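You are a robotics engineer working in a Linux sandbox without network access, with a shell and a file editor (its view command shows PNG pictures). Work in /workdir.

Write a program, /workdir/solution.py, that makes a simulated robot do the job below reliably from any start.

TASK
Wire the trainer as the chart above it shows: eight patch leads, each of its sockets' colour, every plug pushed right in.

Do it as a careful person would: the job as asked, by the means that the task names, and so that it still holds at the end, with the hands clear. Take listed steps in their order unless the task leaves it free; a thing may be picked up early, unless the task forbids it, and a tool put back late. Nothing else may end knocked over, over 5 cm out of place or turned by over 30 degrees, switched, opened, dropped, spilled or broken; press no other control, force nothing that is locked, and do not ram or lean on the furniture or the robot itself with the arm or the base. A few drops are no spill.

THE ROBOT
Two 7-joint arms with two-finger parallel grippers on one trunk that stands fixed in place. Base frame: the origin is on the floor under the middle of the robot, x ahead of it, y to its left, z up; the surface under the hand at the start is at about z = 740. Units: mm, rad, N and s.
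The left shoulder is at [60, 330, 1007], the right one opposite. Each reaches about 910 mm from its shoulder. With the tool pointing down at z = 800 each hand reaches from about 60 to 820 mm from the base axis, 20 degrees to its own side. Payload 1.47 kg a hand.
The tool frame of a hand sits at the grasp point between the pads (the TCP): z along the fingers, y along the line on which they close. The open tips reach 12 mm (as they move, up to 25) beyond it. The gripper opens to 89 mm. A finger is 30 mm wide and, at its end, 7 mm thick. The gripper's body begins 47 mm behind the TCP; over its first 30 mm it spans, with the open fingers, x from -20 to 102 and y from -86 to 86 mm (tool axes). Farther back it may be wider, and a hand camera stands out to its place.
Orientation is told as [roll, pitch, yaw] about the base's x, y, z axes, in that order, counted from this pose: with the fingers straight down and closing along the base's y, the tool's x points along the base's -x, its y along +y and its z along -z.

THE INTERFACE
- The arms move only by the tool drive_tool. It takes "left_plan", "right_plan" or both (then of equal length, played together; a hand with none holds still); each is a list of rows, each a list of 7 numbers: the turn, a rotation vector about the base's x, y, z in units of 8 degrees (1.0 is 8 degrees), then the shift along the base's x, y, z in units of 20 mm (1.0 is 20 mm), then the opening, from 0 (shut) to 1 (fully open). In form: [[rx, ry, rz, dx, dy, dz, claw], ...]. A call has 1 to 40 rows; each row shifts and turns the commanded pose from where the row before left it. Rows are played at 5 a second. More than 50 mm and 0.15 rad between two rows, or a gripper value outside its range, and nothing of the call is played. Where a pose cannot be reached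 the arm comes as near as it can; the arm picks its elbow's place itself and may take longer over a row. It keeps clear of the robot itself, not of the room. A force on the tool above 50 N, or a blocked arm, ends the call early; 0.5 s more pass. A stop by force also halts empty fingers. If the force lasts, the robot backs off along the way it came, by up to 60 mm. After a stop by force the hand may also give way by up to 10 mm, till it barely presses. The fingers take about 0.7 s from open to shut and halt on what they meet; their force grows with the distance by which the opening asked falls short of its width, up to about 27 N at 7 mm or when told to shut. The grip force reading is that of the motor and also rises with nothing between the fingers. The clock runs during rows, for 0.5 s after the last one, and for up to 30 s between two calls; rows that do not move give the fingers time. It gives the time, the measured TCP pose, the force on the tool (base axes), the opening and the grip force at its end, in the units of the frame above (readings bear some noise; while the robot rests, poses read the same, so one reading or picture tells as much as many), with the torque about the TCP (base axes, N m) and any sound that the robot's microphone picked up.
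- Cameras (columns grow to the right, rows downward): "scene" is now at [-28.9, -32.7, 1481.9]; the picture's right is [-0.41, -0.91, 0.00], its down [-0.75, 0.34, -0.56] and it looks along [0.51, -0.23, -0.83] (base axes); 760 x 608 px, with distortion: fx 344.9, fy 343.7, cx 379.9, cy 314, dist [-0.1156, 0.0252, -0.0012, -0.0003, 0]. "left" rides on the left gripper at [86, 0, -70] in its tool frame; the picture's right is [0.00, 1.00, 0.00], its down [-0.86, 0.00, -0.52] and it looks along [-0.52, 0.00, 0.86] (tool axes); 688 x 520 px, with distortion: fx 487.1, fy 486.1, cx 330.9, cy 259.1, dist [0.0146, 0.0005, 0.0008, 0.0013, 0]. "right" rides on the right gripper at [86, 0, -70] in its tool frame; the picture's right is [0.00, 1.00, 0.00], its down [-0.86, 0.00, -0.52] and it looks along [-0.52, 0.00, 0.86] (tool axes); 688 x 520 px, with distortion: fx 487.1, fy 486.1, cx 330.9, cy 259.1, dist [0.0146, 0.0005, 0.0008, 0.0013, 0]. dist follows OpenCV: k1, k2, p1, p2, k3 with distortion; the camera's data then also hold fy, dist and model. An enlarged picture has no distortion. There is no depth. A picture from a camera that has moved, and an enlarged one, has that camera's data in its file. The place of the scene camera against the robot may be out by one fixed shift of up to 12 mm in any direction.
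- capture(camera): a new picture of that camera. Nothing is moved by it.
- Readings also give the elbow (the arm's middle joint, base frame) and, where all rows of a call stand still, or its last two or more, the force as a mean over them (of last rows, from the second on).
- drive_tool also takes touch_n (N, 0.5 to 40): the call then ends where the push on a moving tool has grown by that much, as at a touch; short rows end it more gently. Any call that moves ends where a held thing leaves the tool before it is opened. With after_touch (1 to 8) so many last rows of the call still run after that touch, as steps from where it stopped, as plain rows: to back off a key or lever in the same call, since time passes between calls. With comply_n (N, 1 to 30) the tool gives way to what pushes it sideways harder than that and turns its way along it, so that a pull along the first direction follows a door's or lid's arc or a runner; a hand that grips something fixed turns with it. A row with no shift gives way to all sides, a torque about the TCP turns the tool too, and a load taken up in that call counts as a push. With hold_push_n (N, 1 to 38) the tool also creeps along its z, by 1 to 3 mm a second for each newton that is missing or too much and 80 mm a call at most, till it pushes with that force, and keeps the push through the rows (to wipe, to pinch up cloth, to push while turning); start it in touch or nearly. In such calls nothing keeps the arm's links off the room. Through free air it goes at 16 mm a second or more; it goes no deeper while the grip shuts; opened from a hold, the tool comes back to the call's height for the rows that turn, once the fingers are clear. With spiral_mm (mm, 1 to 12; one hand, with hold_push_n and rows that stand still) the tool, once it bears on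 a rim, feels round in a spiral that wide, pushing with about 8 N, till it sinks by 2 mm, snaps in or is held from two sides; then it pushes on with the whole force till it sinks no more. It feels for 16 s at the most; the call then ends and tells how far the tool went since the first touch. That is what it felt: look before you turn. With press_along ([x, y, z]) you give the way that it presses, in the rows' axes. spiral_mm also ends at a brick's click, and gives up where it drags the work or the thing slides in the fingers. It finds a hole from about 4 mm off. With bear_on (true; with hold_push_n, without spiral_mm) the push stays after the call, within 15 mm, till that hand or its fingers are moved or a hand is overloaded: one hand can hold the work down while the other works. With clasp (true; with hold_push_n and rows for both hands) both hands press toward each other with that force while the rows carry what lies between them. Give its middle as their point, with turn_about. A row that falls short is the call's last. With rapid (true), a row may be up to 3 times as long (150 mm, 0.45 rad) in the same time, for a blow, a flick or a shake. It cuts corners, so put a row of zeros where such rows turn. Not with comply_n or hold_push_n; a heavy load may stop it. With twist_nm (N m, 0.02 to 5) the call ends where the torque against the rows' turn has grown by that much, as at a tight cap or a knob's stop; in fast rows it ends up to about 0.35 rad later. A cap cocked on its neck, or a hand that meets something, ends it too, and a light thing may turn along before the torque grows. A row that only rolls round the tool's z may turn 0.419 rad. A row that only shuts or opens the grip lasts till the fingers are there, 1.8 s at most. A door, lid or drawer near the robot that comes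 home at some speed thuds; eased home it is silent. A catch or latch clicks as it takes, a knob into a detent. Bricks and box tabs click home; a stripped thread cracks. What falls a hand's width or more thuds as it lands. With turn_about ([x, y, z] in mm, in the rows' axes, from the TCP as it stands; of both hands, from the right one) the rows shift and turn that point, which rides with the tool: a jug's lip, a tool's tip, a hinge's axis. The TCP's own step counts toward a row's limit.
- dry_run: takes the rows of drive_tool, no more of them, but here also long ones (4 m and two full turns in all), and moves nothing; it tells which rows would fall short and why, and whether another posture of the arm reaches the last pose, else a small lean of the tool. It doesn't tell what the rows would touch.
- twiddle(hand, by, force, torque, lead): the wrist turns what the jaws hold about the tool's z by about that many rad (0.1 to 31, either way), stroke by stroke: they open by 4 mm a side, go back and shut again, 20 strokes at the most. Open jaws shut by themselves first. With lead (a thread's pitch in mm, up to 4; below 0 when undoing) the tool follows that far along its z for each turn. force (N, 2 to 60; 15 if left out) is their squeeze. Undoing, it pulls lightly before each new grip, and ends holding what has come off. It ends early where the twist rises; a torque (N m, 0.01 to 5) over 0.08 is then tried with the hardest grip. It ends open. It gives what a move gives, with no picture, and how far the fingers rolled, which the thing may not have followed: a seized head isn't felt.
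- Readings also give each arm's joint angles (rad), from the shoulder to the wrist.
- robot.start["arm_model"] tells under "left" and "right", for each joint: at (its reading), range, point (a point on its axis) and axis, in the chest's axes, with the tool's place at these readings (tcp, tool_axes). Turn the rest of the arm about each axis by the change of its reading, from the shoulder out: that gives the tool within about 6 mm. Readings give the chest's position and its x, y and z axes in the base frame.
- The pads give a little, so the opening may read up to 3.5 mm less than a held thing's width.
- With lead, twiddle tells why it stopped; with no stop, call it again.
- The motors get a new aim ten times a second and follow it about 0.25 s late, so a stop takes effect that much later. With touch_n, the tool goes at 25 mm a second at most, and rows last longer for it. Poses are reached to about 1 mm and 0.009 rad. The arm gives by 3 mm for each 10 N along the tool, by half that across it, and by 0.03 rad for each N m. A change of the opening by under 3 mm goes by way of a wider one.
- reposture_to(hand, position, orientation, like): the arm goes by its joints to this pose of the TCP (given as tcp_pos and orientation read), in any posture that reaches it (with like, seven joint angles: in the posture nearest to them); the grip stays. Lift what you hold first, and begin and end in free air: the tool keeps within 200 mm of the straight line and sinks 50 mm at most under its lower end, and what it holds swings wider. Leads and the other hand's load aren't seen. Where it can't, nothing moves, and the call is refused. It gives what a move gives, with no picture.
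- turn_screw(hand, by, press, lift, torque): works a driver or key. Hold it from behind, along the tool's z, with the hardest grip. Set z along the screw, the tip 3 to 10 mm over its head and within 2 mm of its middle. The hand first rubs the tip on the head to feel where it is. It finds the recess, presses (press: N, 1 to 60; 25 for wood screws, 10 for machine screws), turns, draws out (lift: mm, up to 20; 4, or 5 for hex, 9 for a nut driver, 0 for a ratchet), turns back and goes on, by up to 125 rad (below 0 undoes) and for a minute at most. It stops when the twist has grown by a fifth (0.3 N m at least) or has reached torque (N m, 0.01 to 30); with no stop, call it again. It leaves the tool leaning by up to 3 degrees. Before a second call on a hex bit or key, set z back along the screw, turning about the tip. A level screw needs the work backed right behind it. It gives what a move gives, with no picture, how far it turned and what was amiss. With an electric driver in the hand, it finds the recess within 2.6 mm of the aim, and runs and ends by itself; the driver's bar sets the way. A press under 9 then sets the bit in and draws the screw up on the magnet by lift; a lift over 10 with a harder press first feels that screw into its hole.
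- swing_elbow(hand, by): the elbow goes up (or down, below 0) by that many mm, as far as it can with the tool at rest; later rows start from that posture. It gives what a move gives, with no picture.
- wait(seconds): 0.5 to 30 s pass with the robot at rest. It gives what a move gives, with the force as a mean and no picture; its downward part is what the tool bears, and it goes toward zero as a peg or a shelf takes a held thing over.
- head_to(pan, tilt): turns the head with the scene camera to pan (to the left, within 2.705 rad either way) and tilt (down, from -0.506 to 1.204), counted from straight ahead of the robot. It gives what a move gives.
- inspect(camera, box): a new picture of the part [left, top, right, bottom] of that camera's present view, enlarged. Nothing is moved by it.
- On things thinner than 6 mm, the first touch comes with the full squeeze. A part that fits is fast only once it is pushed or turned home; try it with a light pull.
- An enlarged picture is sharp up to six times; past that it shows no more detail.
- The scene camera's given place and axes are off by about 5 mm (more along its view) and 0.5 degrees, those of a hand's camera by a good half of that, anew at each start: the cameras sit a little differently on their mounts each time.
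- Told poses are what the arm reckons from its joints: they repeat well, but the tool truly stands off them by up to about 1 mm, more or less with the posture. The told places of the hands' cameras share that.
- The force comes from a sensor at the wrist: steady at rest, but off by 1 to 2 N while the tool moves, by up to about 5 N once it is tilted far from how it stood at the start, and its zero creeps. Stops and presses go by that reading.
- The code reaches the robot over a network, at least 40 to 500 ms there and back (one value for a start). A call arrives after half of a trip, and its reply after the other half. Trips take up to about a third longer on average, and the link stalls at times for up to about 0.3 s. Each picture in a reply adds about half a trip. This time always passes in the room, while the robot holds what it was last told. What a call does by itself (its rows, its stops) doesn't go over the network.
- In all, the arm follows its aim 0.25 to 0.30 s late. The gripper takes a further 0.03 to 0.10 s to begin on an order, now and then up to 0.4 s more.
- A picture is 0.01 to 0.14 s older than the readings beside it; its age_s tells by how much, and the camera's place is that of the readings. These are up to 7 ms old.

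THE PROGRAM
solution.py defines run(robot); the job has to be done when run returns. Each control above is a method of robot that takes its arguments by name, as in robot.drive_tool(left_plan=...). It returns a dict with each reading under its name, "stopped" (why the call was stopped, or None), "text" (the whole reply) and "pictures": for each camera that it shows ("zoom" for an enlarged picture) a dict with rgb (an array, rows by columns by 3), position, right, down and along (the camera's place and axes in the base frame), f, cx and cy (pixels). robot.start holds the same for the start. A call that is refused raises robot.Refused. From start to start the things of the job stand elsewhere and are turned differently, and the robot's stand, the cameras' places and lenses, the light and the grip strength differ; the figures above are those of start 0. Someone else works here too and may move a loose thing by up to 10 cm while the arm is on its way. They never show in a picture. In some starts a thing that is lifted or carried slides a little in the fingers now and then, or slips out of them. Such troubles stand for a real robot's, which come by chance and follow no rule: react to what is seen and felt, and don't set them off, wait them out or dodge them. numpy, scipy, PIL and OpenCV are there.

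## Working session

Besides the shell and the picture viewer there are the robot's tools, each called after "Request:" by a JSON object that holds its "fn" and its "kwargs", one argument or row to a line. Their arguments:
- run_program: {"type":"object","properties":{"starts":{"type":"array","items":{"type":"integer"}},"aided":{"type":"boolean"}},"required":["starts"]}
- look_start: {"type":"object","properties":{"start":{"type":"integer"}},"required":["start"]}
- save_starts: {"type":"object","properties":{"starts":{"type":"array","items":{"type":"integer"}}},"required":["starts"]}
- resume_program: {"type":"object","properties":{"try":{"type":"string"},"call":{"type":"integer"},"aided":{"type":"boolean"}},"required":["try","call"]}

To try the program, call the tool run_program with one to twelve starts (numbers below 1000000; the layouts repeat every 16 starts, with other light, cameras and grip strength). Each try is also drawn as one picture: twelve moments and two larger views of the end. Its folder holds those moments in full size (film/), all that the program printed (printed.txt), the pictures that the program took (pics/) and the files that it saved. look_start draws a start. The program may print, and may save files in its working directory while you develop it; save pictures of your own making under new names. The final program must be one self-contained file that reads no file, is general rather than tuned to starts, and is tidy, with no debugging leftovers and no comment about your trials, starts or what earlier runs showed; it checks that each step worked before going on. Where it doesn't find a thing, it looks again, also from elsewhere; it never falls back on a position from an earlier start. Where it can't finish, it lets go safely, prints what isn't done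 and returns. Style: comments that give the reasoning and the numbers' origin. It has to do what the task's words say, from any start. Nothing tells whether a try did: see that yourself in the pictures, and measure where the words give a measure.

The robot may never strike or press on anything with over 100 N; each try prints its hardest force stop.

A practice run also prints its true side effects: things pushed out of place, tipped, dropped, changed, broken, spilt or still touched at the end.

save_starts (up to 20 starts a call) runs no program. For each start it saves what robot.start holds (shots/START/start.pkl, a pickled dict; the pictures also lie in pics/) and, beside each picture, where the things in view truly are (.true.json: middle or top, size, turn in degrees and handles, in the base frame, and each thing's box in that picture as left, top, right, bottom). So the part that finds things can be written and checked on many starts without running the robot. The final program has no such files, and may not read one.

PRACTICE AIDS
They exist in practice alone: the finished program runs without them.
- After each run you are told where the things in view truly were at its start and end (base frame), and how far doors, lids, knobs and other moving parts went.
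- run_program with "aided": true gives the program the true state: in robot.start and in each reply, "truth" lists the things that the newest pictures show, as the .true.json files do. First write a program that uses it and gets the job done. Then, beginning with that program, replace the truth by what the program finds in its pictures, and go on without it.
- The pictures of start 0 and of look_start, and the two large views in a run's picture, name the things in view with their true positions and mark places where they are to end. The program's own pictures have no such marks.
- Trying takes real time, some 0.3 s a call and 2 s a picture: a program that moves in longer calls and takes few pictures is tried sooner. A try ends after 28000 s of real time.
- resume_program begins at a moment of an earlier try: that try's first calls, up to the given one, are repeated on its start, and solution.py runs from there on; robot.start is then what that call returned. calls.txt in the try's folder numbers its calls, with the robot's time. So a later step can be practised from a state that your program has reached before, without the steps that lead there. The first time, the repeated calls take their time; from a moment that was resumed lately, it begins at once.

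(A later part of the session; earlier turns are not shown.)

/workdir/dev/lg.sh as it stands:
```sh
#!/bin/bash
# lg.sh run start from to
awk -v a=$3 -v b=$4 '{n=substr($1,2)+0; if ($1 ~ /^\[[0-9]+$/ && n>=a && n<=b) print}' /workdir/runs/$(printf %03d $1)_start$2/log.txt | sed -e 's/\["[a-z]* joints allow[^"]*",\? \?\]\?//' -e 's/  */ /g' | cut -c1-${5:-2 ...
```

View /workdir/tmp/a.png

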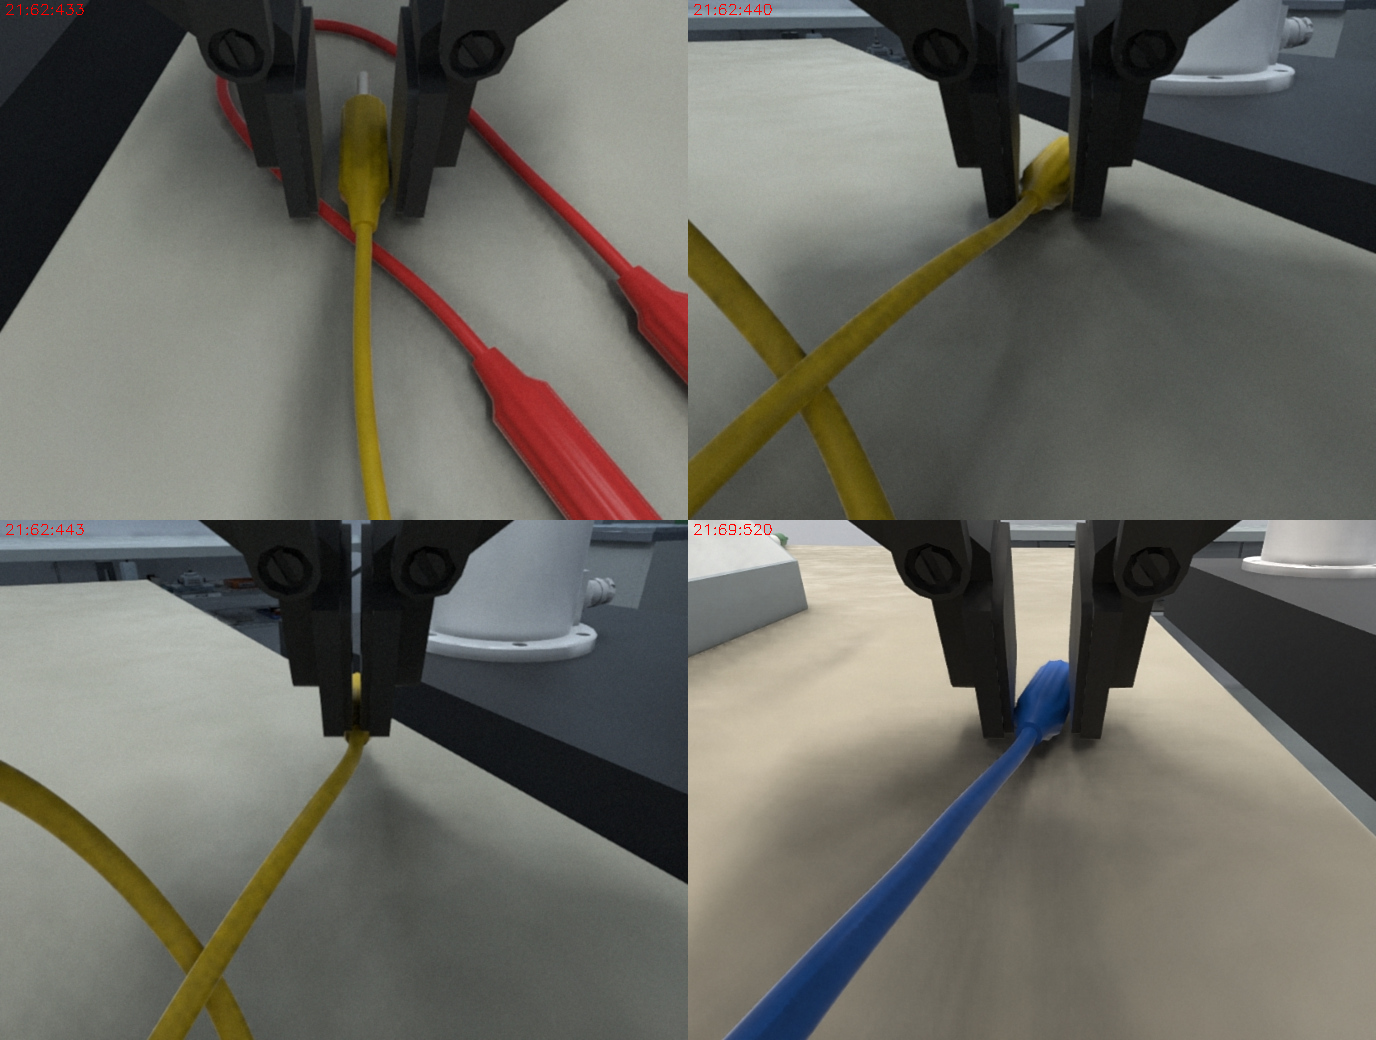

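```bash
cd /workdir && cat src/50_rig.py
```

```text
class Setback(Exception):
    """A step didn't work. The job then gets clear, looks again and goes on from what it finds."""


class Plan:
    """Ways for an arm through a line of poses: the postures in which they begin and end, and the
    cost of the worst posture on each. `pose` is the last pose, `cost` that of the best way."""

    def __init__(self, hand, first, last, costs, pose):
        self.hand, self.first, self.last, self.costs, self.pose = hand, first, last, costs, pose
        self.cost = costs.min(initial=np.inf)

    @classmethod
    def none(cls, hand):
        return cls(hand, np.zeros((0, 7)), np.zeros((0, 7)), np.zeros(0), None)


class Rig:
    """The robot's controls, in terms of poses (position, axes) and postures."""

    def __init__(self, robot):
        self.robot, self.now = robot, dict(robot.start)
        self.arms = {h: Arm(robot.start, h) for h in HANDS}
        self.claw = {h: float(np.clip(self.width(h) / FULL_OPEN, 0, 1)) for h in HANDS}
        self.aim = {h: self.pose(h) for h in HANDS}     # the commanded poses, from which rows count
        self.parked = set()
        self.bench = None
        self.cords = np.zeros((0, 4))       # spheres round the plugged leads, which free travel keeps off
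        self.sounds = ""                    # what has been heard since this was last emptied
        self.rng = np.random.default_rng(2)
        self.mounts = {}
        for hand in HANDS:
            picture = self.picture(hand)
            self.mounts[hand] = Mount(picture, self.pose(hand))
            self.mounts[hand].learn(picture, self.width(hand))

    def call(self, name, **args):
        try:
            reply = getattr(self.robot, name)(**args)
        except self.robot.Refused as refusal:
            DEV_log("refused", refusal)  # DEV
            raise Setback("%s was refused: %s" % (name, refusal))
        self.now.update(reply)
        self.sounds += "".join(line for line in reply["text"].splitlines() if line.startswith("heard"))
        DEV_call(self, name, args, reply)  # DEV
        return reply

    def pose(self, hand):
        return (np.array(self.now[hand + "_tcp_pos"], float),
                Rotation.from_euler("xyz", self.now[hand + "_orientation"]).as_matrix() @ TOOL_DOWN)

    def joints(self, hand):
        return np.array(self.now[hand + "_joint angles"], float)

    def width(self, hand):
        return self.now[hand + "_grip_width"]

    def force(self, hand):
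        return np.array(self.now[hand + "_ft_force"], float)

    def picture(self, camera):
        return self.call("capture", camera=camera)["pictures"][camera]

    def look(self, hand):
        picture, mount = self.picture(hand), self.mounts[hand]
        if not mount.known and self.width(hand) > FULL_OPEN - 3:
            mount.learn(picture, self.width(hand))
        return mount.view(picture, self.pose(hand), self.width(hand))

    def zoom(self, box):
        return View(self.call("inspect", camera="scene", box=[int(b) for b in box])["pictures"]["zoom"])

    def drive(self, hand, poses, speed=150.0, opening=None, rest=0, gently=False, **options):
        """Move the tool along straight lines through the poses, at about `speed` mm/s; `gently`, so
        that a hanging lead doesn't swing. Returns False if the move was stopped."""
        if opening is not None:
            self.claw[hand] = float(np.clip(opening / FULL_OPEN, 0, 1))
        path = [self.aim[hand]]
        for goal in poses:
            path += line_of_poses(path[-1], goal, min(speed / 5, 45), min(speed / 1100 + 0.02, 0.14))
        path = (eased(path) if gently else path) + path[-1:] * rest
        for part in (path[k:k + 41] for k in range(0, len(path) - 1, 40)):
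            rows = [[*(Rotation.from_matrix(b[1] @ a[1].T).as_rotvec(degrees=True) / 8).tolist(),
                     *((b[0] - a[0]) / 20).tolist(), self.claw[hand]] for a, b in zip(part, part[1:])]
            reply = self.call("drive_tool", **{hand + "_plan": rows}, **options)
            self.aim[hand] = part[-1]
            if "on the row's line" in reply["text"]:
                # After a touch the commanded pose stays on the way, as far along as the tool got.
                fine = part[:1] + [p for a, b in zip(part, part[1:]) for p in line_of_poses(a, b, 0.2)]
                self.aim[hand] = min(fine, key=lambda p: np.linalg.norm(p[0] - self.pose(hand)[0]))
            elif reply["stopped"] or "now the measured" in reply["text"]:
                self.aim[hand] = self.pose(hand)
            DEV_err(self, hand)  # DEV
            if reply["stopped"]:
                return False
        return True

    def grip(self, hand, opening):
        self.drive(hand, [], opening=opening, rest=1)

    def reposture(self, hand, q):
        """Go to a posture by the joints. False if the robot refuses."""
        position, axes = self.arms[hand].pose(q)
        try:
            reply = self.call("reposture_to", hand=hand, position=position.tolist(), like=list(map(float, q)),
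                              orientation=Rotation.from_matrix(axes @ TOOL_DOWN).as_euler("xyz").tolist())
        except Setback:
            return False
        self.aim[hand] = self.pose(hand) if reply["stopped"] else (position, axes)
        DEV_err(self, hand)  # DEV
        if reply["stopped"]:
            raise Setback("the %s arm was stopped: %s" % (hand, reply["stopped"]))
        return True

    def gaps(self, hand, Q, travelling=False):
        """Clearance of the links and of the hand. A plan for later leaves out an arm that will be
        parked by then. In free travel there is a third one, from the plugged cords."""
        arm, other = self.arms[hand], self.arms[OTHER[hand]].bulk(self.joints(OTHER[hand]))
        if not travelling:
            return arm.clearance(Q, self.bench, other if OTHER[hand] in self.parked else None)
        cords = np.linalg.norm(arm.balls(Q)[:, :, None] - self.cords[:, :3], axis=3) - self.cords[:, 3] - arm.radii[:, None]
        return np.array([*arm.clearance(Q, self.bench, other), cords.min((1, 2), initial=1e3)])

    def posture_cost(self, hand, Q, hand_gap):
        links, tool = self.gaps(hand, Q)
        cost = self.arms[hand].strain(Q) + np.clip(40 - links, 0, None) / 15
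        return np.where((links > 8) & (tool > hand_gap), cost, np.inf)

    def plan(self, hand, poses, hand_gap=2.0, keep=20):
        """The ways in which an arm can carry its tool along straight lines through the poses."""
        Q = self.arms[hand].postures(poses[0], self.joints(hand))
        costs, chosen = self.posture_cost(hand, Q, hand_gap) if len(Q) else np.zeros(0), []
        for k in np.argsort(costs):
            if np.isfinite(costs[k]) and all(np.abs(Q[k] - Q[j]).max() > 0.3 for j in chosen):
                chosen.append(k)
        chosen = chosen[:keep]
        return self.extend(Plan(hand, Q[chosen], Q[chosen], costs[chosen], poses[0]), poses[1:], hand_gap)

    def extend(self, plan, poses, hand_gap=2.0):
        """The ways of a plan that get on through further poses."""
        for pose in poses:
            if not len(plan.costs):
                break
            steps, good = self.arms[plan.hand].follow(plan.last, line_of_poses(plan.pose, pose, 35, 0.2))
            along = self.posture_cost(plan.hand, steps.reshape(-1, 7), hand_gap).reshape(steps.shape[:2])
            costs = np.maximum(plan.costs, along.max(0))
            good &= np.isfinite(costs)
            plan = Plan(plan.hand, plan.first[good], steps[-1][good], costs[good], pose)
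        return plan

    def swivel_costs(self, starts, plan, anchor):
        """What it costs to go from each of some postures to each beginning of a plan by turning all
        joints evenly, with a plug in hand whose cord ends at `anchor`. The tool must keep near the
        straight way and turn little more than it has to, else the cord winds round the fingers."""
        share, shape = np.linspace(0, 1, 9)[:, None], (len(starts), len(plan.first), 9)
        Q = starts[:, None, None] + (plan.first - starts[:, None])[:, :, None] * share
        tcp, axes = (v.reshape(shape + v.shape[1:]) for v in self.arms[plan.hand].chain(Q.reshape(-1, 7))[:2])

        def angles(A, B):
            return np.arccos(np.clip(((A * B).sum((-2, -1)) - 1) / 2, -1, 1))

        held = usual_hold(None)
        stray = np.linalg.norm(tcp - tcp[:, :, :1] * (1 - share) - tcp[:, :, -1:] * share, axis=3).max(2)
        detour = angles(axes[:, :, 1:], axes[:, :, :-1]).sum(2) - angles(axes[:, :, 0], axes[:, :, -1])
        stretch = np.linalg.norm(tcp + axes @ held.at(PLUG_LEN) - anchor, axis=3).max(2)
        height = self.bench.gap(tcp + axes @ held.at(-PIN_LEN)).min(2)
        costs = (stray / 80) ** 2 + (detour / 0.6) ** 2 + np.clip(stretch - 230, 0, None) / 10 + np.clip(65 - height, 0, None) / 6
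        costs[(costs > 12) | (stretch > CORD_LEN - 5) | (axes[..., 2, 2].max(2) > 0.2)] = np.inf
        near = np.isfinite(costs)
        if near.any():
            # The links keep 8 mm clear and the hand 12, unless drive_tool has already brought them closer.
            gaps = np.reshape(self.gaps(plan.hand, Q[near].reshape(-1, 7)), (2, -1, 9))
            costs[near] += np.where((gaps > np.minimum([[[8]], [[12]]], gaps[..., :1] - 2)).all((0, 2)), 0, np.inf)
        return costs + plan.costs

    def link(self, plan, following, anchor):
        """The ways of a plan from whose end the arm can swivel on into another plan."""
        if max(plan.cost, following.cost) == np.inf:
            return Plan.none(plan.hand)
        costs = np.maximum(plan.costs, self.swivel_costs(plan.last, following, anchor).min(1))
        good = np.isfinite(costs)
        return Plan(plan.hand, plan.first[good], plan.last[good], costs[good], following.pose)

    def swivel(self, plan, anchor):
        """Turn the hand, with a plug in it, to the beginning of a plan."""
        hand = plan.hand
        for _ in range(8):
            costs = self.swivel_costs(self.joints(hand)[None], plan, anchor)[0]
            goal = plan.first[costs.argmin()]
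            DEV_log("swivel", round(costs.min(), 1), round(plan.costs[costs.argmin()], 1), self.joints(hand), goal)  # DEV
            if costs.min() == np.inf:
                break
            share = self.approach(hand, goal)
            if share == 1 and np.abs(self.joints(hand) - goal).max() < 0.6:
                return
            # Where reposture_to won't go, the tool is driven over the first third of the way.
            if not share and not self.drive(hand, [self.arms[hand].pose(q) for q in np.linspace(self.joints(hand), goal, 10)[1:4]]):
                break
        raise Setback("the %s hand can't be turned with the lead in it" % hand)

    def effort(self, hand, Q):
        """A cost for the way from the present posture: the big joints count most."""
        return np.linalg.norm((Q - self.joints(hand)) * [1, 1, 0.8, 0.8, 0.5, 0.5, 0.35], axis=-1)

    def route(self, hand, stops):
        """Postures to pass on the way to the last of `stops`, each reached by turning all joints evenly:
        these stops if that way is clear, else others. None if no way is found."""
        arm, start, goal = self.arms[hand], self.joints(hand), stops[-1]
        ends = np.array([start, goal])
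        end_gaps, end_places = self.gaps(hand, ends, True), arm.chain(ends)[0]

        def clear(A, B):
            n = int(np.abs(B - A).max() / 0.12) + 3
            Q = (A + (B - A) * np.linspace(0, 1, n)[:, None, None]).reshape(-1, 7)
            # The links keep 15 mm clear, the hand 35 and all 65 from cords, except near ends that are closer.
            away = np.linalg.norm(arm.chain(Q)[0][:, None] - end_places, axis=2)
            needed = np.minimum([[15], [35], [65]], (end_gaps[:, None] - 3 + np.maximum(away - 30, 0) / 6).min(2))
            return (self.gaps(hand, Q, True) > needed).all(0).reshape(n, -1).all(0)

        if clear(start[None], goal[None])[0]:
            return [goal]
        if clear(np.array([start] + stops[:-1]), np.array(stops)).all():
            return stops
        for spread in (0.2, 0.35, 0.6, 0.6, 1.0, 1.0):
            # Postures strewn about the straight way; one, or two in turn, are tried as a detour.
            share = self.rng.uniform(0.1, 0.9, (400, 1))
            via = np.clip(start + (goal - start) * share + self.rng.normal(size=(400, 7)) * spread,
                          arm.limits[:, 0] + 0.15, arm.limits[:, 1] - 0.15)
            via = via[clear(via, via)]
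            via = via[np.argsort(np.linalg.norm(via - start, axis=1) + np.linalg.norm(via - goal, axis=1))[:60]]
            if not len(via):
                continue
            first, last = clear(start[None], via), clear(via, goal[None])
            if (first & last).any():
                return [via[(first & last).argmax()], goal]
            pairs = np.array([(a, b) for a in via[first][:10] for b in via[last][:10]])
            if len(pairs):
                linked = clear(pairs[:, 0], pairs[:, 1])
                if linked.any():
                    return [*pairs[linked.argmax()], goal]
        return None

    def travel(self, hand, goals, costs):
        """Go through free air to the best of these postures that has a way to it. False if none has.
        The arm may end a move in another posture than it was asked to, so the rest of the way is
        checked anew after each."""
        for k in np.argsort(costs + 0.7 * self.effort(hand, goals))[:4]:
            stops = [goals[k]]
            for _ in range(10):
                stops = self.route(hand, stops)
                share = stops and self.approach(hand, stops[0])
                if share == 1 and len(stops) == 1 and np.abs(self.joints(hand) - goals[k]).max() < 0.6:
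                    return True
                if not share or share == 1 and len(stops) == 1:
                    break
                stops = stops[int(share):]
        return False

    def approach(self, hand, q):
        """Go all the way to a posture, else half or a quarter of it. Returns that share, or 0.
        reposture_to strays from an even turn of the joints where that takes the tool 200 mm off
        the straight line or 50 mm under it."""
        start = self.joints(hand)
        if np.abs(q - start).max() < 0.02:
            return 1
        for share in (1, 0.5, 0.25):
            end = start + share * (q - start)
            path = self.arms[hand].chain(np.linspace(start, end, 11))[0]
            stray = np.linalg.norm(path - np.linspace(path[0], path[-1], 11), axis=1).max()
            if stray < 170 and path[:, 2].min() > path[[0, -1], 2].min() - 40 and self.reposture(hand, end):
                return share
        return 0

    def reach(self, hand, options):
        """Travel to the best of [(pose, cost)] in free air."""
        goals, costs = np.zeros((0, 7)), np.zeros(0)
        for pose, extra in sorted(options, key=lambda o: o[1]):
            if len(goals) and (costs + 0.7 * self.effort(hand, goals)).min() < extra + 0.7:
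                break
            plan = self.plan(hand, [pose], 30, keep=5)
            if len(plan.costs):
                clear = (self.gaps(hand, plan.first, True) > [[8], [8], [50]]).all(0)
                goals, costs = np.vstack([goals, plan.first[clear]]), np.r_[costs, plan.costs[clear] + extra]
        return self.travel(hand, goals, costs)

    def look_at(self, hand, target, distance, tilts=(15, 30, 45), swing=20):
        """A picture of a point from above, tilted toward the wall by one of `tilts`, or None."""
        mount, options = self.mounts[hand], []
        for tilt, turned in itertools.product(tilts, (0, -swing, swing, -2 * swing, 2 * swing)):
            way = turn(UP, turned) @ self.bench.way([1, 0, 0])
            along = np.sin(np.radians(tilt)) * way - np.cos(np.radians(tilt)) * UP
            right = np.cross(UP, way)
            axes = np.column_stack([right, np.cross(along, right), along]) @ mount.axes.T
            options.append(((target - along * distance - axes @ mount.eye, axes),
                            abs(tilt - tilts[0]) / 20 + abs(turned) / 25))
        if not self.reach(hand, options):
            return None
        # Wide open, the fingers leave the middle of the picture free.
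        if self.claw[hand] < 1:
            self.grip(hand, FULL_OPEN)
        view = self.look(hand)
        self.grip(hand, OPEN)
        return view
```

```bash
cd /workdir && dev/lg.sh 20 49 286 293 190; echo; dev/lg.sh 20 49 362 368 190; echo; dev/lg.sh 18 36 262 268 190;  echo; dev/lg.sh 18 34 262 268 190
```

```text
[286 562s 952r] reposture_to right 2.1s 2.2r [ 346.4 -346.8 854.3] F [0.3 0. 0.2] w 25.5 q [-1.48 1.55 1.8 2.3 2.15 -1.4 -0.91] 
[287 564s 955r] close look [([-1.0, 1.0], np.float64(0.84))]
[288 564s 956r] drive_tool right 1.7s 1.6r [ 339.2 -307. 844.4] F [-0.3 -0.3 0.1] w 25.5 q [-1.44 1.45 1.76 2.38 2.17 -1.25 -0.84] 
[289 566s 959r] drive_tool right 3.5s 2.8r [ 339.5 -306.5 777.2] F [-0.1 0.1 0.1] w 25.5 q [-1.44 1.51 1.58 2.4 2.01 -1.17 -0.87] 
[290 570s 960r] drive_tool right 1.7s 1.6r [ 339.4 -306.5 769.2] F [-0.1 -0.5 1.1] w 25.5 q [-1.44 1.51 1.55 2.4 2. -1.15 -0.87] stopped in row 5 (right hand): TOUCH 
[290 571s 960r] touch [0.15 0.21 0.09]
[291 571s 963r] at hand 2.2 0.9 0 score 0.97
[292 571s 965r] drive_tool right 1.5s 2.1r [ 339.4 -306.5 769.2] F [ 0.2 -0.1 0.6] w 11.9 q [-1.44 1.51 1.55 2.4 2. -1.15 -0.87] 
[292 573s 965r] closed 19.0 11.9
[293 573s 967r] drive_tool right 1.1s 2.5r [ 339.1 -306.4 794.2] F [ 0.2 -0.3 0.3] w 11.9 q [-1.44 1.49 1.62 2.4 2.06 -1.18 -0.86] 

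[362 699s 1241r] close look [([-2.3, 1.5], np.float64(0.71))]
[363 699s 1255r] drive_tool right 3.3s 15.7r [347.1 -86.4 844.9] F [1.8 0.5 0.9] w 25.8 q [-0.36 1.26 1.66 2.1 -1.2 2. 0.11] 
[364 702s 1265r] drive_tool right 2.0s 10.1r [349.2 -85.9 824.1] F [3.6 1.5 2.3] w 26.5 q [-0.35 1.26 1.61 2.11 -1.24 1.97 0.11] stopped in row 7 (right hand): TOUCH 
[364 704s 1265r] SETBACK the fingers came down on something
[365 704s 1268r] shot
[365 704s 1268r] === lead 6 15 None
[365 704s 1268r] way in 15 left (np.float64(5.3), 15)
[365 704s 1268r] way in 15 right (np.float64(0.0), -80)
[365 704s 1269r] way in 6 left (np.float64(0.4), 33)
[365 704s 1269r] way in 6 right (np.float64(0.1), -33)
[366 704s 1281r] reposture_to right 3.9s 13.0r [ 370.1 -163. 931.1] F [ 16.1 13.8 -15. ] w 29.9 q [-0.85 1.09 1.84 2.11 -0.84 1.86 -1.4 ] 
[367 708s 1285r] reposture_to right 1.3s 3.8r [ 387.6 -186.2 955.8] F [-1.2 0.8 -0.1] w 33.3 q [-0.96 1.06 1.89 2.08 -0.8 1.84 -1.6 ] stopped (right hand): the force on the tool passed its l
[367 710s 1285r] SETBACK the right arm was stopped: stopped (right hand): the force on the tool passed its limit at 59 N (the readings are from after the stop); the commanded pose is now the
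[368 710s 1288r] shot

[262 482s 847r] drive_tool right 1.4s 1.2r [368.9 168.9 982.2] F [0.4 0.3 0.5] w 88.7 q [ 1.61 0.62 -0.92 1.35 0.56 1.49 -2.45] 
[264 484s 849r] drive_tool right 1.5s 1.1r [368.9 168.9 982.2] F [0.3 0.3 0.3] w 25.7 q [ 1.61 0.62 -0.92 1.35 0.56 1.49 -2.45] 
[264 485s 851r] survey [-116. 65.] r(-115,146) 0.82 c0/0 r(-90,133) 0.86 c9/17 y(-208,135) 0.81 c0/0 y(-97,230) 0.90 c130/0 y(-134,221) 0.86 c0/0 y(-171,143) 0.85 c0/0 g(-143,110) 0.93 c0/0
[264 485s 851r] free plug doubts [12] [[80.0]]
[264 485s 851r] free plug 12 [-143.96 110.93 6.5 ] [-0.55 0.84 0. ] expected [-144.42 108.03 6.5 ] [-0.55 0.84 0. ]
[264 485s 851r] way in 7 left (np.float64(0.4), 33)
[264 485s 851r] way in 7 right (np.float64(0.1), -33)
[264 485s 851r] berth green [-143.96 110.93 6.5 ] [-0.55 0.84 0. ] to [-195. -208. 6.5] [-0. -1. 0.] (90, 0, 19.0, 26.0) 0.3412062078467635
[264 485s 851r] take right green [-143.96 110.93 6.5 ] [-0.55 0.84 0. ] Grip(slant=90, twist=0, behind=19.0, opening=26.0) (0.0, 0.0) 0.3412062078467635
[265 485s 857r] reposture_to right 7.4s 8.1r [421. 202.8 861.1] F [-0.1 0.6 0.6] w 25.7 q [ 1.3 0.75 -0.48 1.34 0.36 1.13 1.78] 
[266 493s 859r] close look [([-0.2, -0.4], np.float64(0.82))]
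[267 493s 860r] drive_tool right 1.1s 1.3r [421.2 202.2 840. ] F [0.6 0.2 1. ] w 25.7 q [ 1.3 0.78 -0.47 1.37 0.36 1.09 1.77] 
[268 494s 863r] drive_tool right 3.5s 2.7r [421.1 202.3 772.6] F [0.7 0.3 0.6] w 25.7 q [ 1.28 0.87 -0.43 1.4 0.4 0.96 1.75] 

[262 513s 884r] drive_tool right 1.5s 1.2r [296.8 282.6 989.6] F [0.4 0.3 0. ] w 88.4 q [ 0.99 0.59 0.13 1.23 0.3 1.25 -1.42] 
[264 514s 886r] drive_tool right 1.6s 1.2r [296.8 282.6 989.6] F [0.3 0.4 0.1] w 26.5 q [ 0.99 0.59 0.13 1.23 0.3 1.25 -1.42] 
[264 516s 887r] survey [-154. -133.] y(-151,-155) 0.94 c0/0 g(-200,-188) 0.93 c0/0
[264 516s 887r] free plug doubts [12] [[8.0]]
[264 516s 887r] free plug 12 [-200.84 -188.24 6.5 ] [-0.25 -0.97 0. ] expected [-200.93 -188.68 6.5 ] [-0.25 -0.97 0. ]
[264 516s 887r] way in 7 left (np.float64(0.4), 33)
[264 516s 887r] way in 7 right (np.float64(0.1), -33)
[265 516s 889r] reposture_to right 3.1s 3.2r [ 304.6 -152.2 1089.8] F [ 0.5 0.2 -0.1] w 26.5 q [ 0.74 -0.6 -0.08 2.22 -0.04 1.51 -2.46] 
[265 519s 889r] take left green [-200.84 -188.24 6.5 ] [-0.25 -0.97 0. ] Grip(slant=60.0, twist=0, behind=19.0, opening=26.0) (0.0, 0.0) 6.9529389922278515
[266 519s 892r] reposture_to left 1.8s 2.1r [294.8 762.7 901. ] F [ 0.5 -0.2 0.1] w 26.0 q [-1.71 0.64 0.72 1.51 -0.12 1.57 1.48] 
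[267 521s 894r] reposture_to left 1.6s 2.3r [254.4 536.7 777.5] F [ 0.5 -0.2 0.1] w 26.0 q [-1.94 1.1 0.98 1.92 -0.29 1.71 1.69] stopped (left hand): the force on the tool passed its limit a
[267 522s 894r] SETBACK the left arm was stopped: stopped (left hand): the force on the tool passed its limit at 50 N (the readings are from after the stop); the commanded pose is now the me
[268 522s 896r] drive_tool left 2.4s 2.2r [265.1 589.4 807. ] F [ 0.3 -0.6 0.1] w 26.0 q [-1.87 1.12 0.99 1.69 -0.27 1.87 1.68] 'stops so far: 1, the hardest at 50 N']
```

```bash
cd /workdir && dev/lg.sh 21 60 124 172 150 | grep -v drive_tool; echo; dev/lg.sh 21 63 155 186 150| grep -v drive_tool; echo; dev/lg.sh 21 63 296 330 150 | grep -v "drive_tool"
```

```text
[125 288s 488r] probe (-1.8, 0) from [-5.12 -1.59 0.45] to [-0.67 -1.92 0.3 ] F [-2.05 0.09 -0.66]
[128 292s 499r] probe (0, 1.8) from [-4.91 -0.4 2.04] to [-0.5 0.05 2.59] F [-1.34 -0.18 0.1 ]
[131 296s 510r] probe (0, -1.8) from [-4.91 -0.42 -1.55] to [-0.22 -0.57 -1.46] F [-1.98 -0.12 -0.12]
[134 298s 518r] gripped front 2.6 (35) rear -0.0 (0.153) aside -1.8
[134 298s 519r] rings [3, 4, 5, 6, 10, 13] bench [-0.63 1.88 -1.09] hole [-0.06 0. -0.06]
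[136 303s 530r] probe (0, 0) from [-8.43 0.29 0.27] to [-1. -0.29 0.44] F [-1.98 -0.15 0.31]
[139 307s 542r] probe (2.2, 2.2) from [-5.21 2.83 3.37] to [-1. 2.34 3.28] F [-1.49 -0.45 -0.28]
[142 312s 554r] probe (-2.2, -2.2) from [-5.07 -1.7 -1.57] to [ 4.99 -2.53 -2.97] F [ 0.57 -0.84 -1.29]
[145 316s 564r] probe (2.2, -2.2) from [-0.92 2.23 -1.86] to [-0.74 2.22 -2.19] F [-1.98 -0.84 -0.14]
[148 320s 576r] probe (-2.2, 2.2) from [-6.25 -2.77 2.66] to [-0.72 -2.14 2.76] F [-1.7 0.12 0.12]
[150 324s 587r] SETBACK the pin didn't go into socket 13
[150 324s 587r] swivel 0.7 0.0 [-1.23 1.18 1.41 2.38 -0.32 0.2 -2.07] [-1.29 -0.59 1.67 2.16 0.11 1.11 -1.28]
[150 324s 589r] refused it found no way there; nothing moved
[151 324s 595r] reposture_to right 2.6s 8.0r [ 525.3 -175.7 910.7] F [-0.3 0.9 -0.3] w 12.0 q [-1.26 0.31 1.55 2.27 -0.14 0.66 -1.66] 
[151 327s 595r] swivel 0.0 0.0 [-1.26 0.31 1.55 2.27 -0.14 0.66 -1.66] [-1.29 -0.59 1.67 2.16 0.11 1.11 -1.28]
[151 327s 596r] refused it found no way there; nothing moved
[152 327s 600r] reposture_to right 2.0s 5.6r [ 497.3 -195.4 911.1] F [-0.3 0.6 -0.2] w 12.0 q [-1.26 -0.13 1.6 2.22 -0.04 0.89 -1.45] 
[152 329s 600r] swivel 0.0 0.0 [-1.26 -0.13 1.6 2.22 -0.04 0.89 -1.45] [-1.29 -0.59 1.67 2.16 0.11 1.11 -1.28]
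[153 329s 604r] reposture_to right 1.5s 3.9r [ 461.6 -209.5 899.5] F [ 0.2 1. -0.5] w 12.0 q [-1.29 -0.57 1.68 2.16 0.08 1.11 -1.26] 
[159 347s 635r] shot
[159 347s 635r] === lead 3 13 None
[159 347s 635r] way in 13 left (np.float64(2.7), 33)
[159 347s 635r] way in 13 right (np.float64(1.0), -80)
[159 347s 636r] way in 3 left (np.float64(0.6), 47)
[159 347s 636r] way in 3 right (np.float64(0.6), -47)
[160 347s 639r] reposture_to right 3.5s 3.5r [ 466.7 -148.1 1082.1] F [ 0.1 -0.3 0.4] w 26.0 q [-0.79 0.65 1.64 1.52 -0.44 1.84 -2.3 ] 
[163 354s 644r] survey [-140. -157.] y(-123,-269) 0.96 c0/9 y(-153,-238) 0.96 c0/0 g(43,-219) 0.96 c0/0 g(11,-199) 0.96 c0/0 g(-79,-280) 0.85 c55/0 g(
[163 354s 645r] lay [-153.88 -238.85 6.5 ] 1.5 [-165. -265. 6.5] [-0. -1. 0.] heading [ 1. -0. 0.]
[163 354s 645r] take right yellow [-153.88 -238.85 6.5 ] [ 0.73 -0.69 0. ] Grip(slant=60.0, twist=0, behind=19.0, opening=26.0) (0.0, 0.0) 0.318325193
[164 354s 649r] reposture_to right 4.3s 5.5r [ 450.5 -181.5 855. ] F [-0.1 0.8 -0.6] w 25.6 q [-0.98 0.67 1.67 2.44 -1.32 1.27 -0.9 ] 
[165 358s 652r] close look [([-1.2, 1.2], np.float64(0.85))]
[168 366s 658r] touch [-0.09 -0.44 -0.48]
[169 366s 660r] at hand 2.3 0.9 0 score 0.82
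[170 368s 662r] closed 19.0 12.7

[156 312s 605r] probe (1.8, 0) from [-7.76 1.26 0.19] to [-2.39 1.26 -1.41] F [-0.99 0.9 -0.11]
[159 315s 612r] probe (-1.8, 0) from [-7.65 -2.47 0.38] to [-4.42 -2.11 -0.05] F [-1.56 1.06 0.99]
[162 319s 620r] probe (0, 1.8) from [-8.94 -0.81 2.15] to [-4.45 -0.44 2.34] F [-1.56 0.65 1.1 ]
[165 323s 629r] probe (0, -1.8) from [-8.67 -0.37 -1.2 ] to [ 3. 0.82 -1.78] F [1.77 1.34 1.39]
[168 325s 637r] gripped front 1.6 (94) rear -5.7 (0.084) aside -1.2
[168 325s 637r] rings [0, 1, 2, 3, 5, 9, 10] bench [1.5 3.57 0.39] hole [0.11 0.19 0.11]
[170 330s 645r] probe (0, 0) from [-10.31 -0.09 1.12] to [-3.69 -0.33 1.04] F [-1.27 1.05 1.68]
[173 333s 653r] probe (2.2, 2.2) from [-8.25 1.71 2.94] to [-3.9 1.71 3.34] F [-1.34 0.6 1.73]
[176 337s 661r] probe (-2.2, -2.2) from [-8.27 -2.15 -1.03] to [-3.89 -2.53 -1.31] F [-1.91 0.69 1.33]
[179 340s 670r] probe (2.2, -2.2) from [-7.56 2.02 -1.87] to [-3.69 2.12 -1.53] F [-1.56 0.81 1.5 ]
[182 344s 677r] probe (-2.2, 2.2) from [-7.3 -2.44 2.59] to [-3.98 -1.75 3.84] F [-1.7 0.48 1.39]
[184 348s 686r] SETBACK the pin didn't go into socket 3
[184 348s 686r] swivel 10.2 0.0 [-0.2 0.99 1.16 1.4 -0.29 0.73 -1.87] [ 0.24 0.68 0.79 1.71 -0.22 0.52 2.56]
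[184 348s 687r] refused it found no way there; nothing moved
[185 348s 696r] reposture_to right 3.5s 9.9r [524. 196.9 930. ] F [0.1 0.3 0.9] w 12.1 q [ 0.03 0.82 0.95 1.56 -0.22 0.62 0.32] 
[185 351s 696r] swivel 0.0 0.0 [ 0.03 0.82 0.95 1.56 -0.22 0.62 0.32] [ 0.24 0.68 0.79 1.71 -0.22 0.52 2.56]
[186 351s 707r] reposture_to right 3.3s 10.4r [443.8 227. 898.3] F [ 0.2 -0.2 1.3] w 12.1 q [ 0.27 0.66 0.75 1.71 -0.17 0.52 2.52] 

[297 575s 1160r] probe (1.8, 0) from [-0.95 0.81 -0.45] to [3.18 1.85 0.97] F [1.41 1.06 1.14]
[300 578s 1167r] probe (-1.8, 0) from [-1.1 -0.02 0.6 ] to [-0.71 -2.21 0.83] F [0.35 1.06 1.43]
[303 582s 1177r] probe (0, 1.8) from [-6.16 -0.83 1.55] to [ 2.21 -0.03 1.44] F [-1.55 1.67 0.18]
[306 586s 1186r] probe (0, -1.8) from [-4.04 0.39 0.7 ] to [2.74 0.04 0.26] F [0.71 1.31 3.61]
[309 588s 1194r] gripped front -1.5 (99) rear 3.5 (0.110) aside 0.0
[309 588s 1194r] rings [2, 4, 5, 6, 7, 15] bench [2.31 3.14 0.35] hole [-0.01 -0.05 -0.01]
[311 592s 1202r] probe (0, 0) from [-8.98 0.7 0.03] to [-6.04 -0.78 -0.52] F [-0.57 0.77 0.83]
[314 596s 1209r] probe (2.2, 2.2) from [-10.59 1.64 2.4 ] to [-7.34 2.22 2.44] F [-2.12 0.63 0.38]
[317 600s 1219r] probe (-2.2, -2.2) from [-11.32 -2.19 -2.55] to [-1.35 -2.06 -0.28] F [0.42 1.51 2.65]
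[320 603s 1227r] probe (2.2, -2.2) from [-7.26 1.45 -2.49] to [-7.02 2.09 -1.47] F [-2.33 1.04 0.67]
[323 607s 1237r] probe (-2.2, 2.2) from [-12.19 -2.07 2.29] to [-6.48 -1.59 1.86] F [-0.5 0.36 0.53]
[325 610s 1246r] SETBACK the pin didn't go into socket 5
[325 610s 1246r] swivel 12.9 1.0 [-0.37 1. 1.26 1.4 -0.38 0.97 -1.95] [-0.06 0.87 1.12 1.73 -0.67 0.62 2.79]
[325 610s 1247r] refused it found no way there; nothing moved
[326 610s 1256r] reposture_to right 3.7s 10.2r [553.1 131.7 934.5] F [ 0.3 -0.5 0.8] w 12.1 q [-0.2 0.91 1.17 1.58 -0.48 0.77 0.4 ] 
[326 614s 1256r] swivel 0.1 0.0 [-0.2 0.91 1.17 1.58 -0.48 0.77 0.4 ] [0.27 0.58 0.68 1.77 0.02 0.51 2.35]
[327 614s 1264r] reposture_to right 3.1s 7.9r [495.7 166.4 889.7] F [ 27.5 -24.7 -7.8] w 12.1 q [0.3 0.56 0.57 1.76 0.02 0.52 2.34] 
[328 619s 1269r] SETBACK the right hand was stopped: stopped in row 7 (right hand): the force on the tool changed by as much as was asked; the command
```

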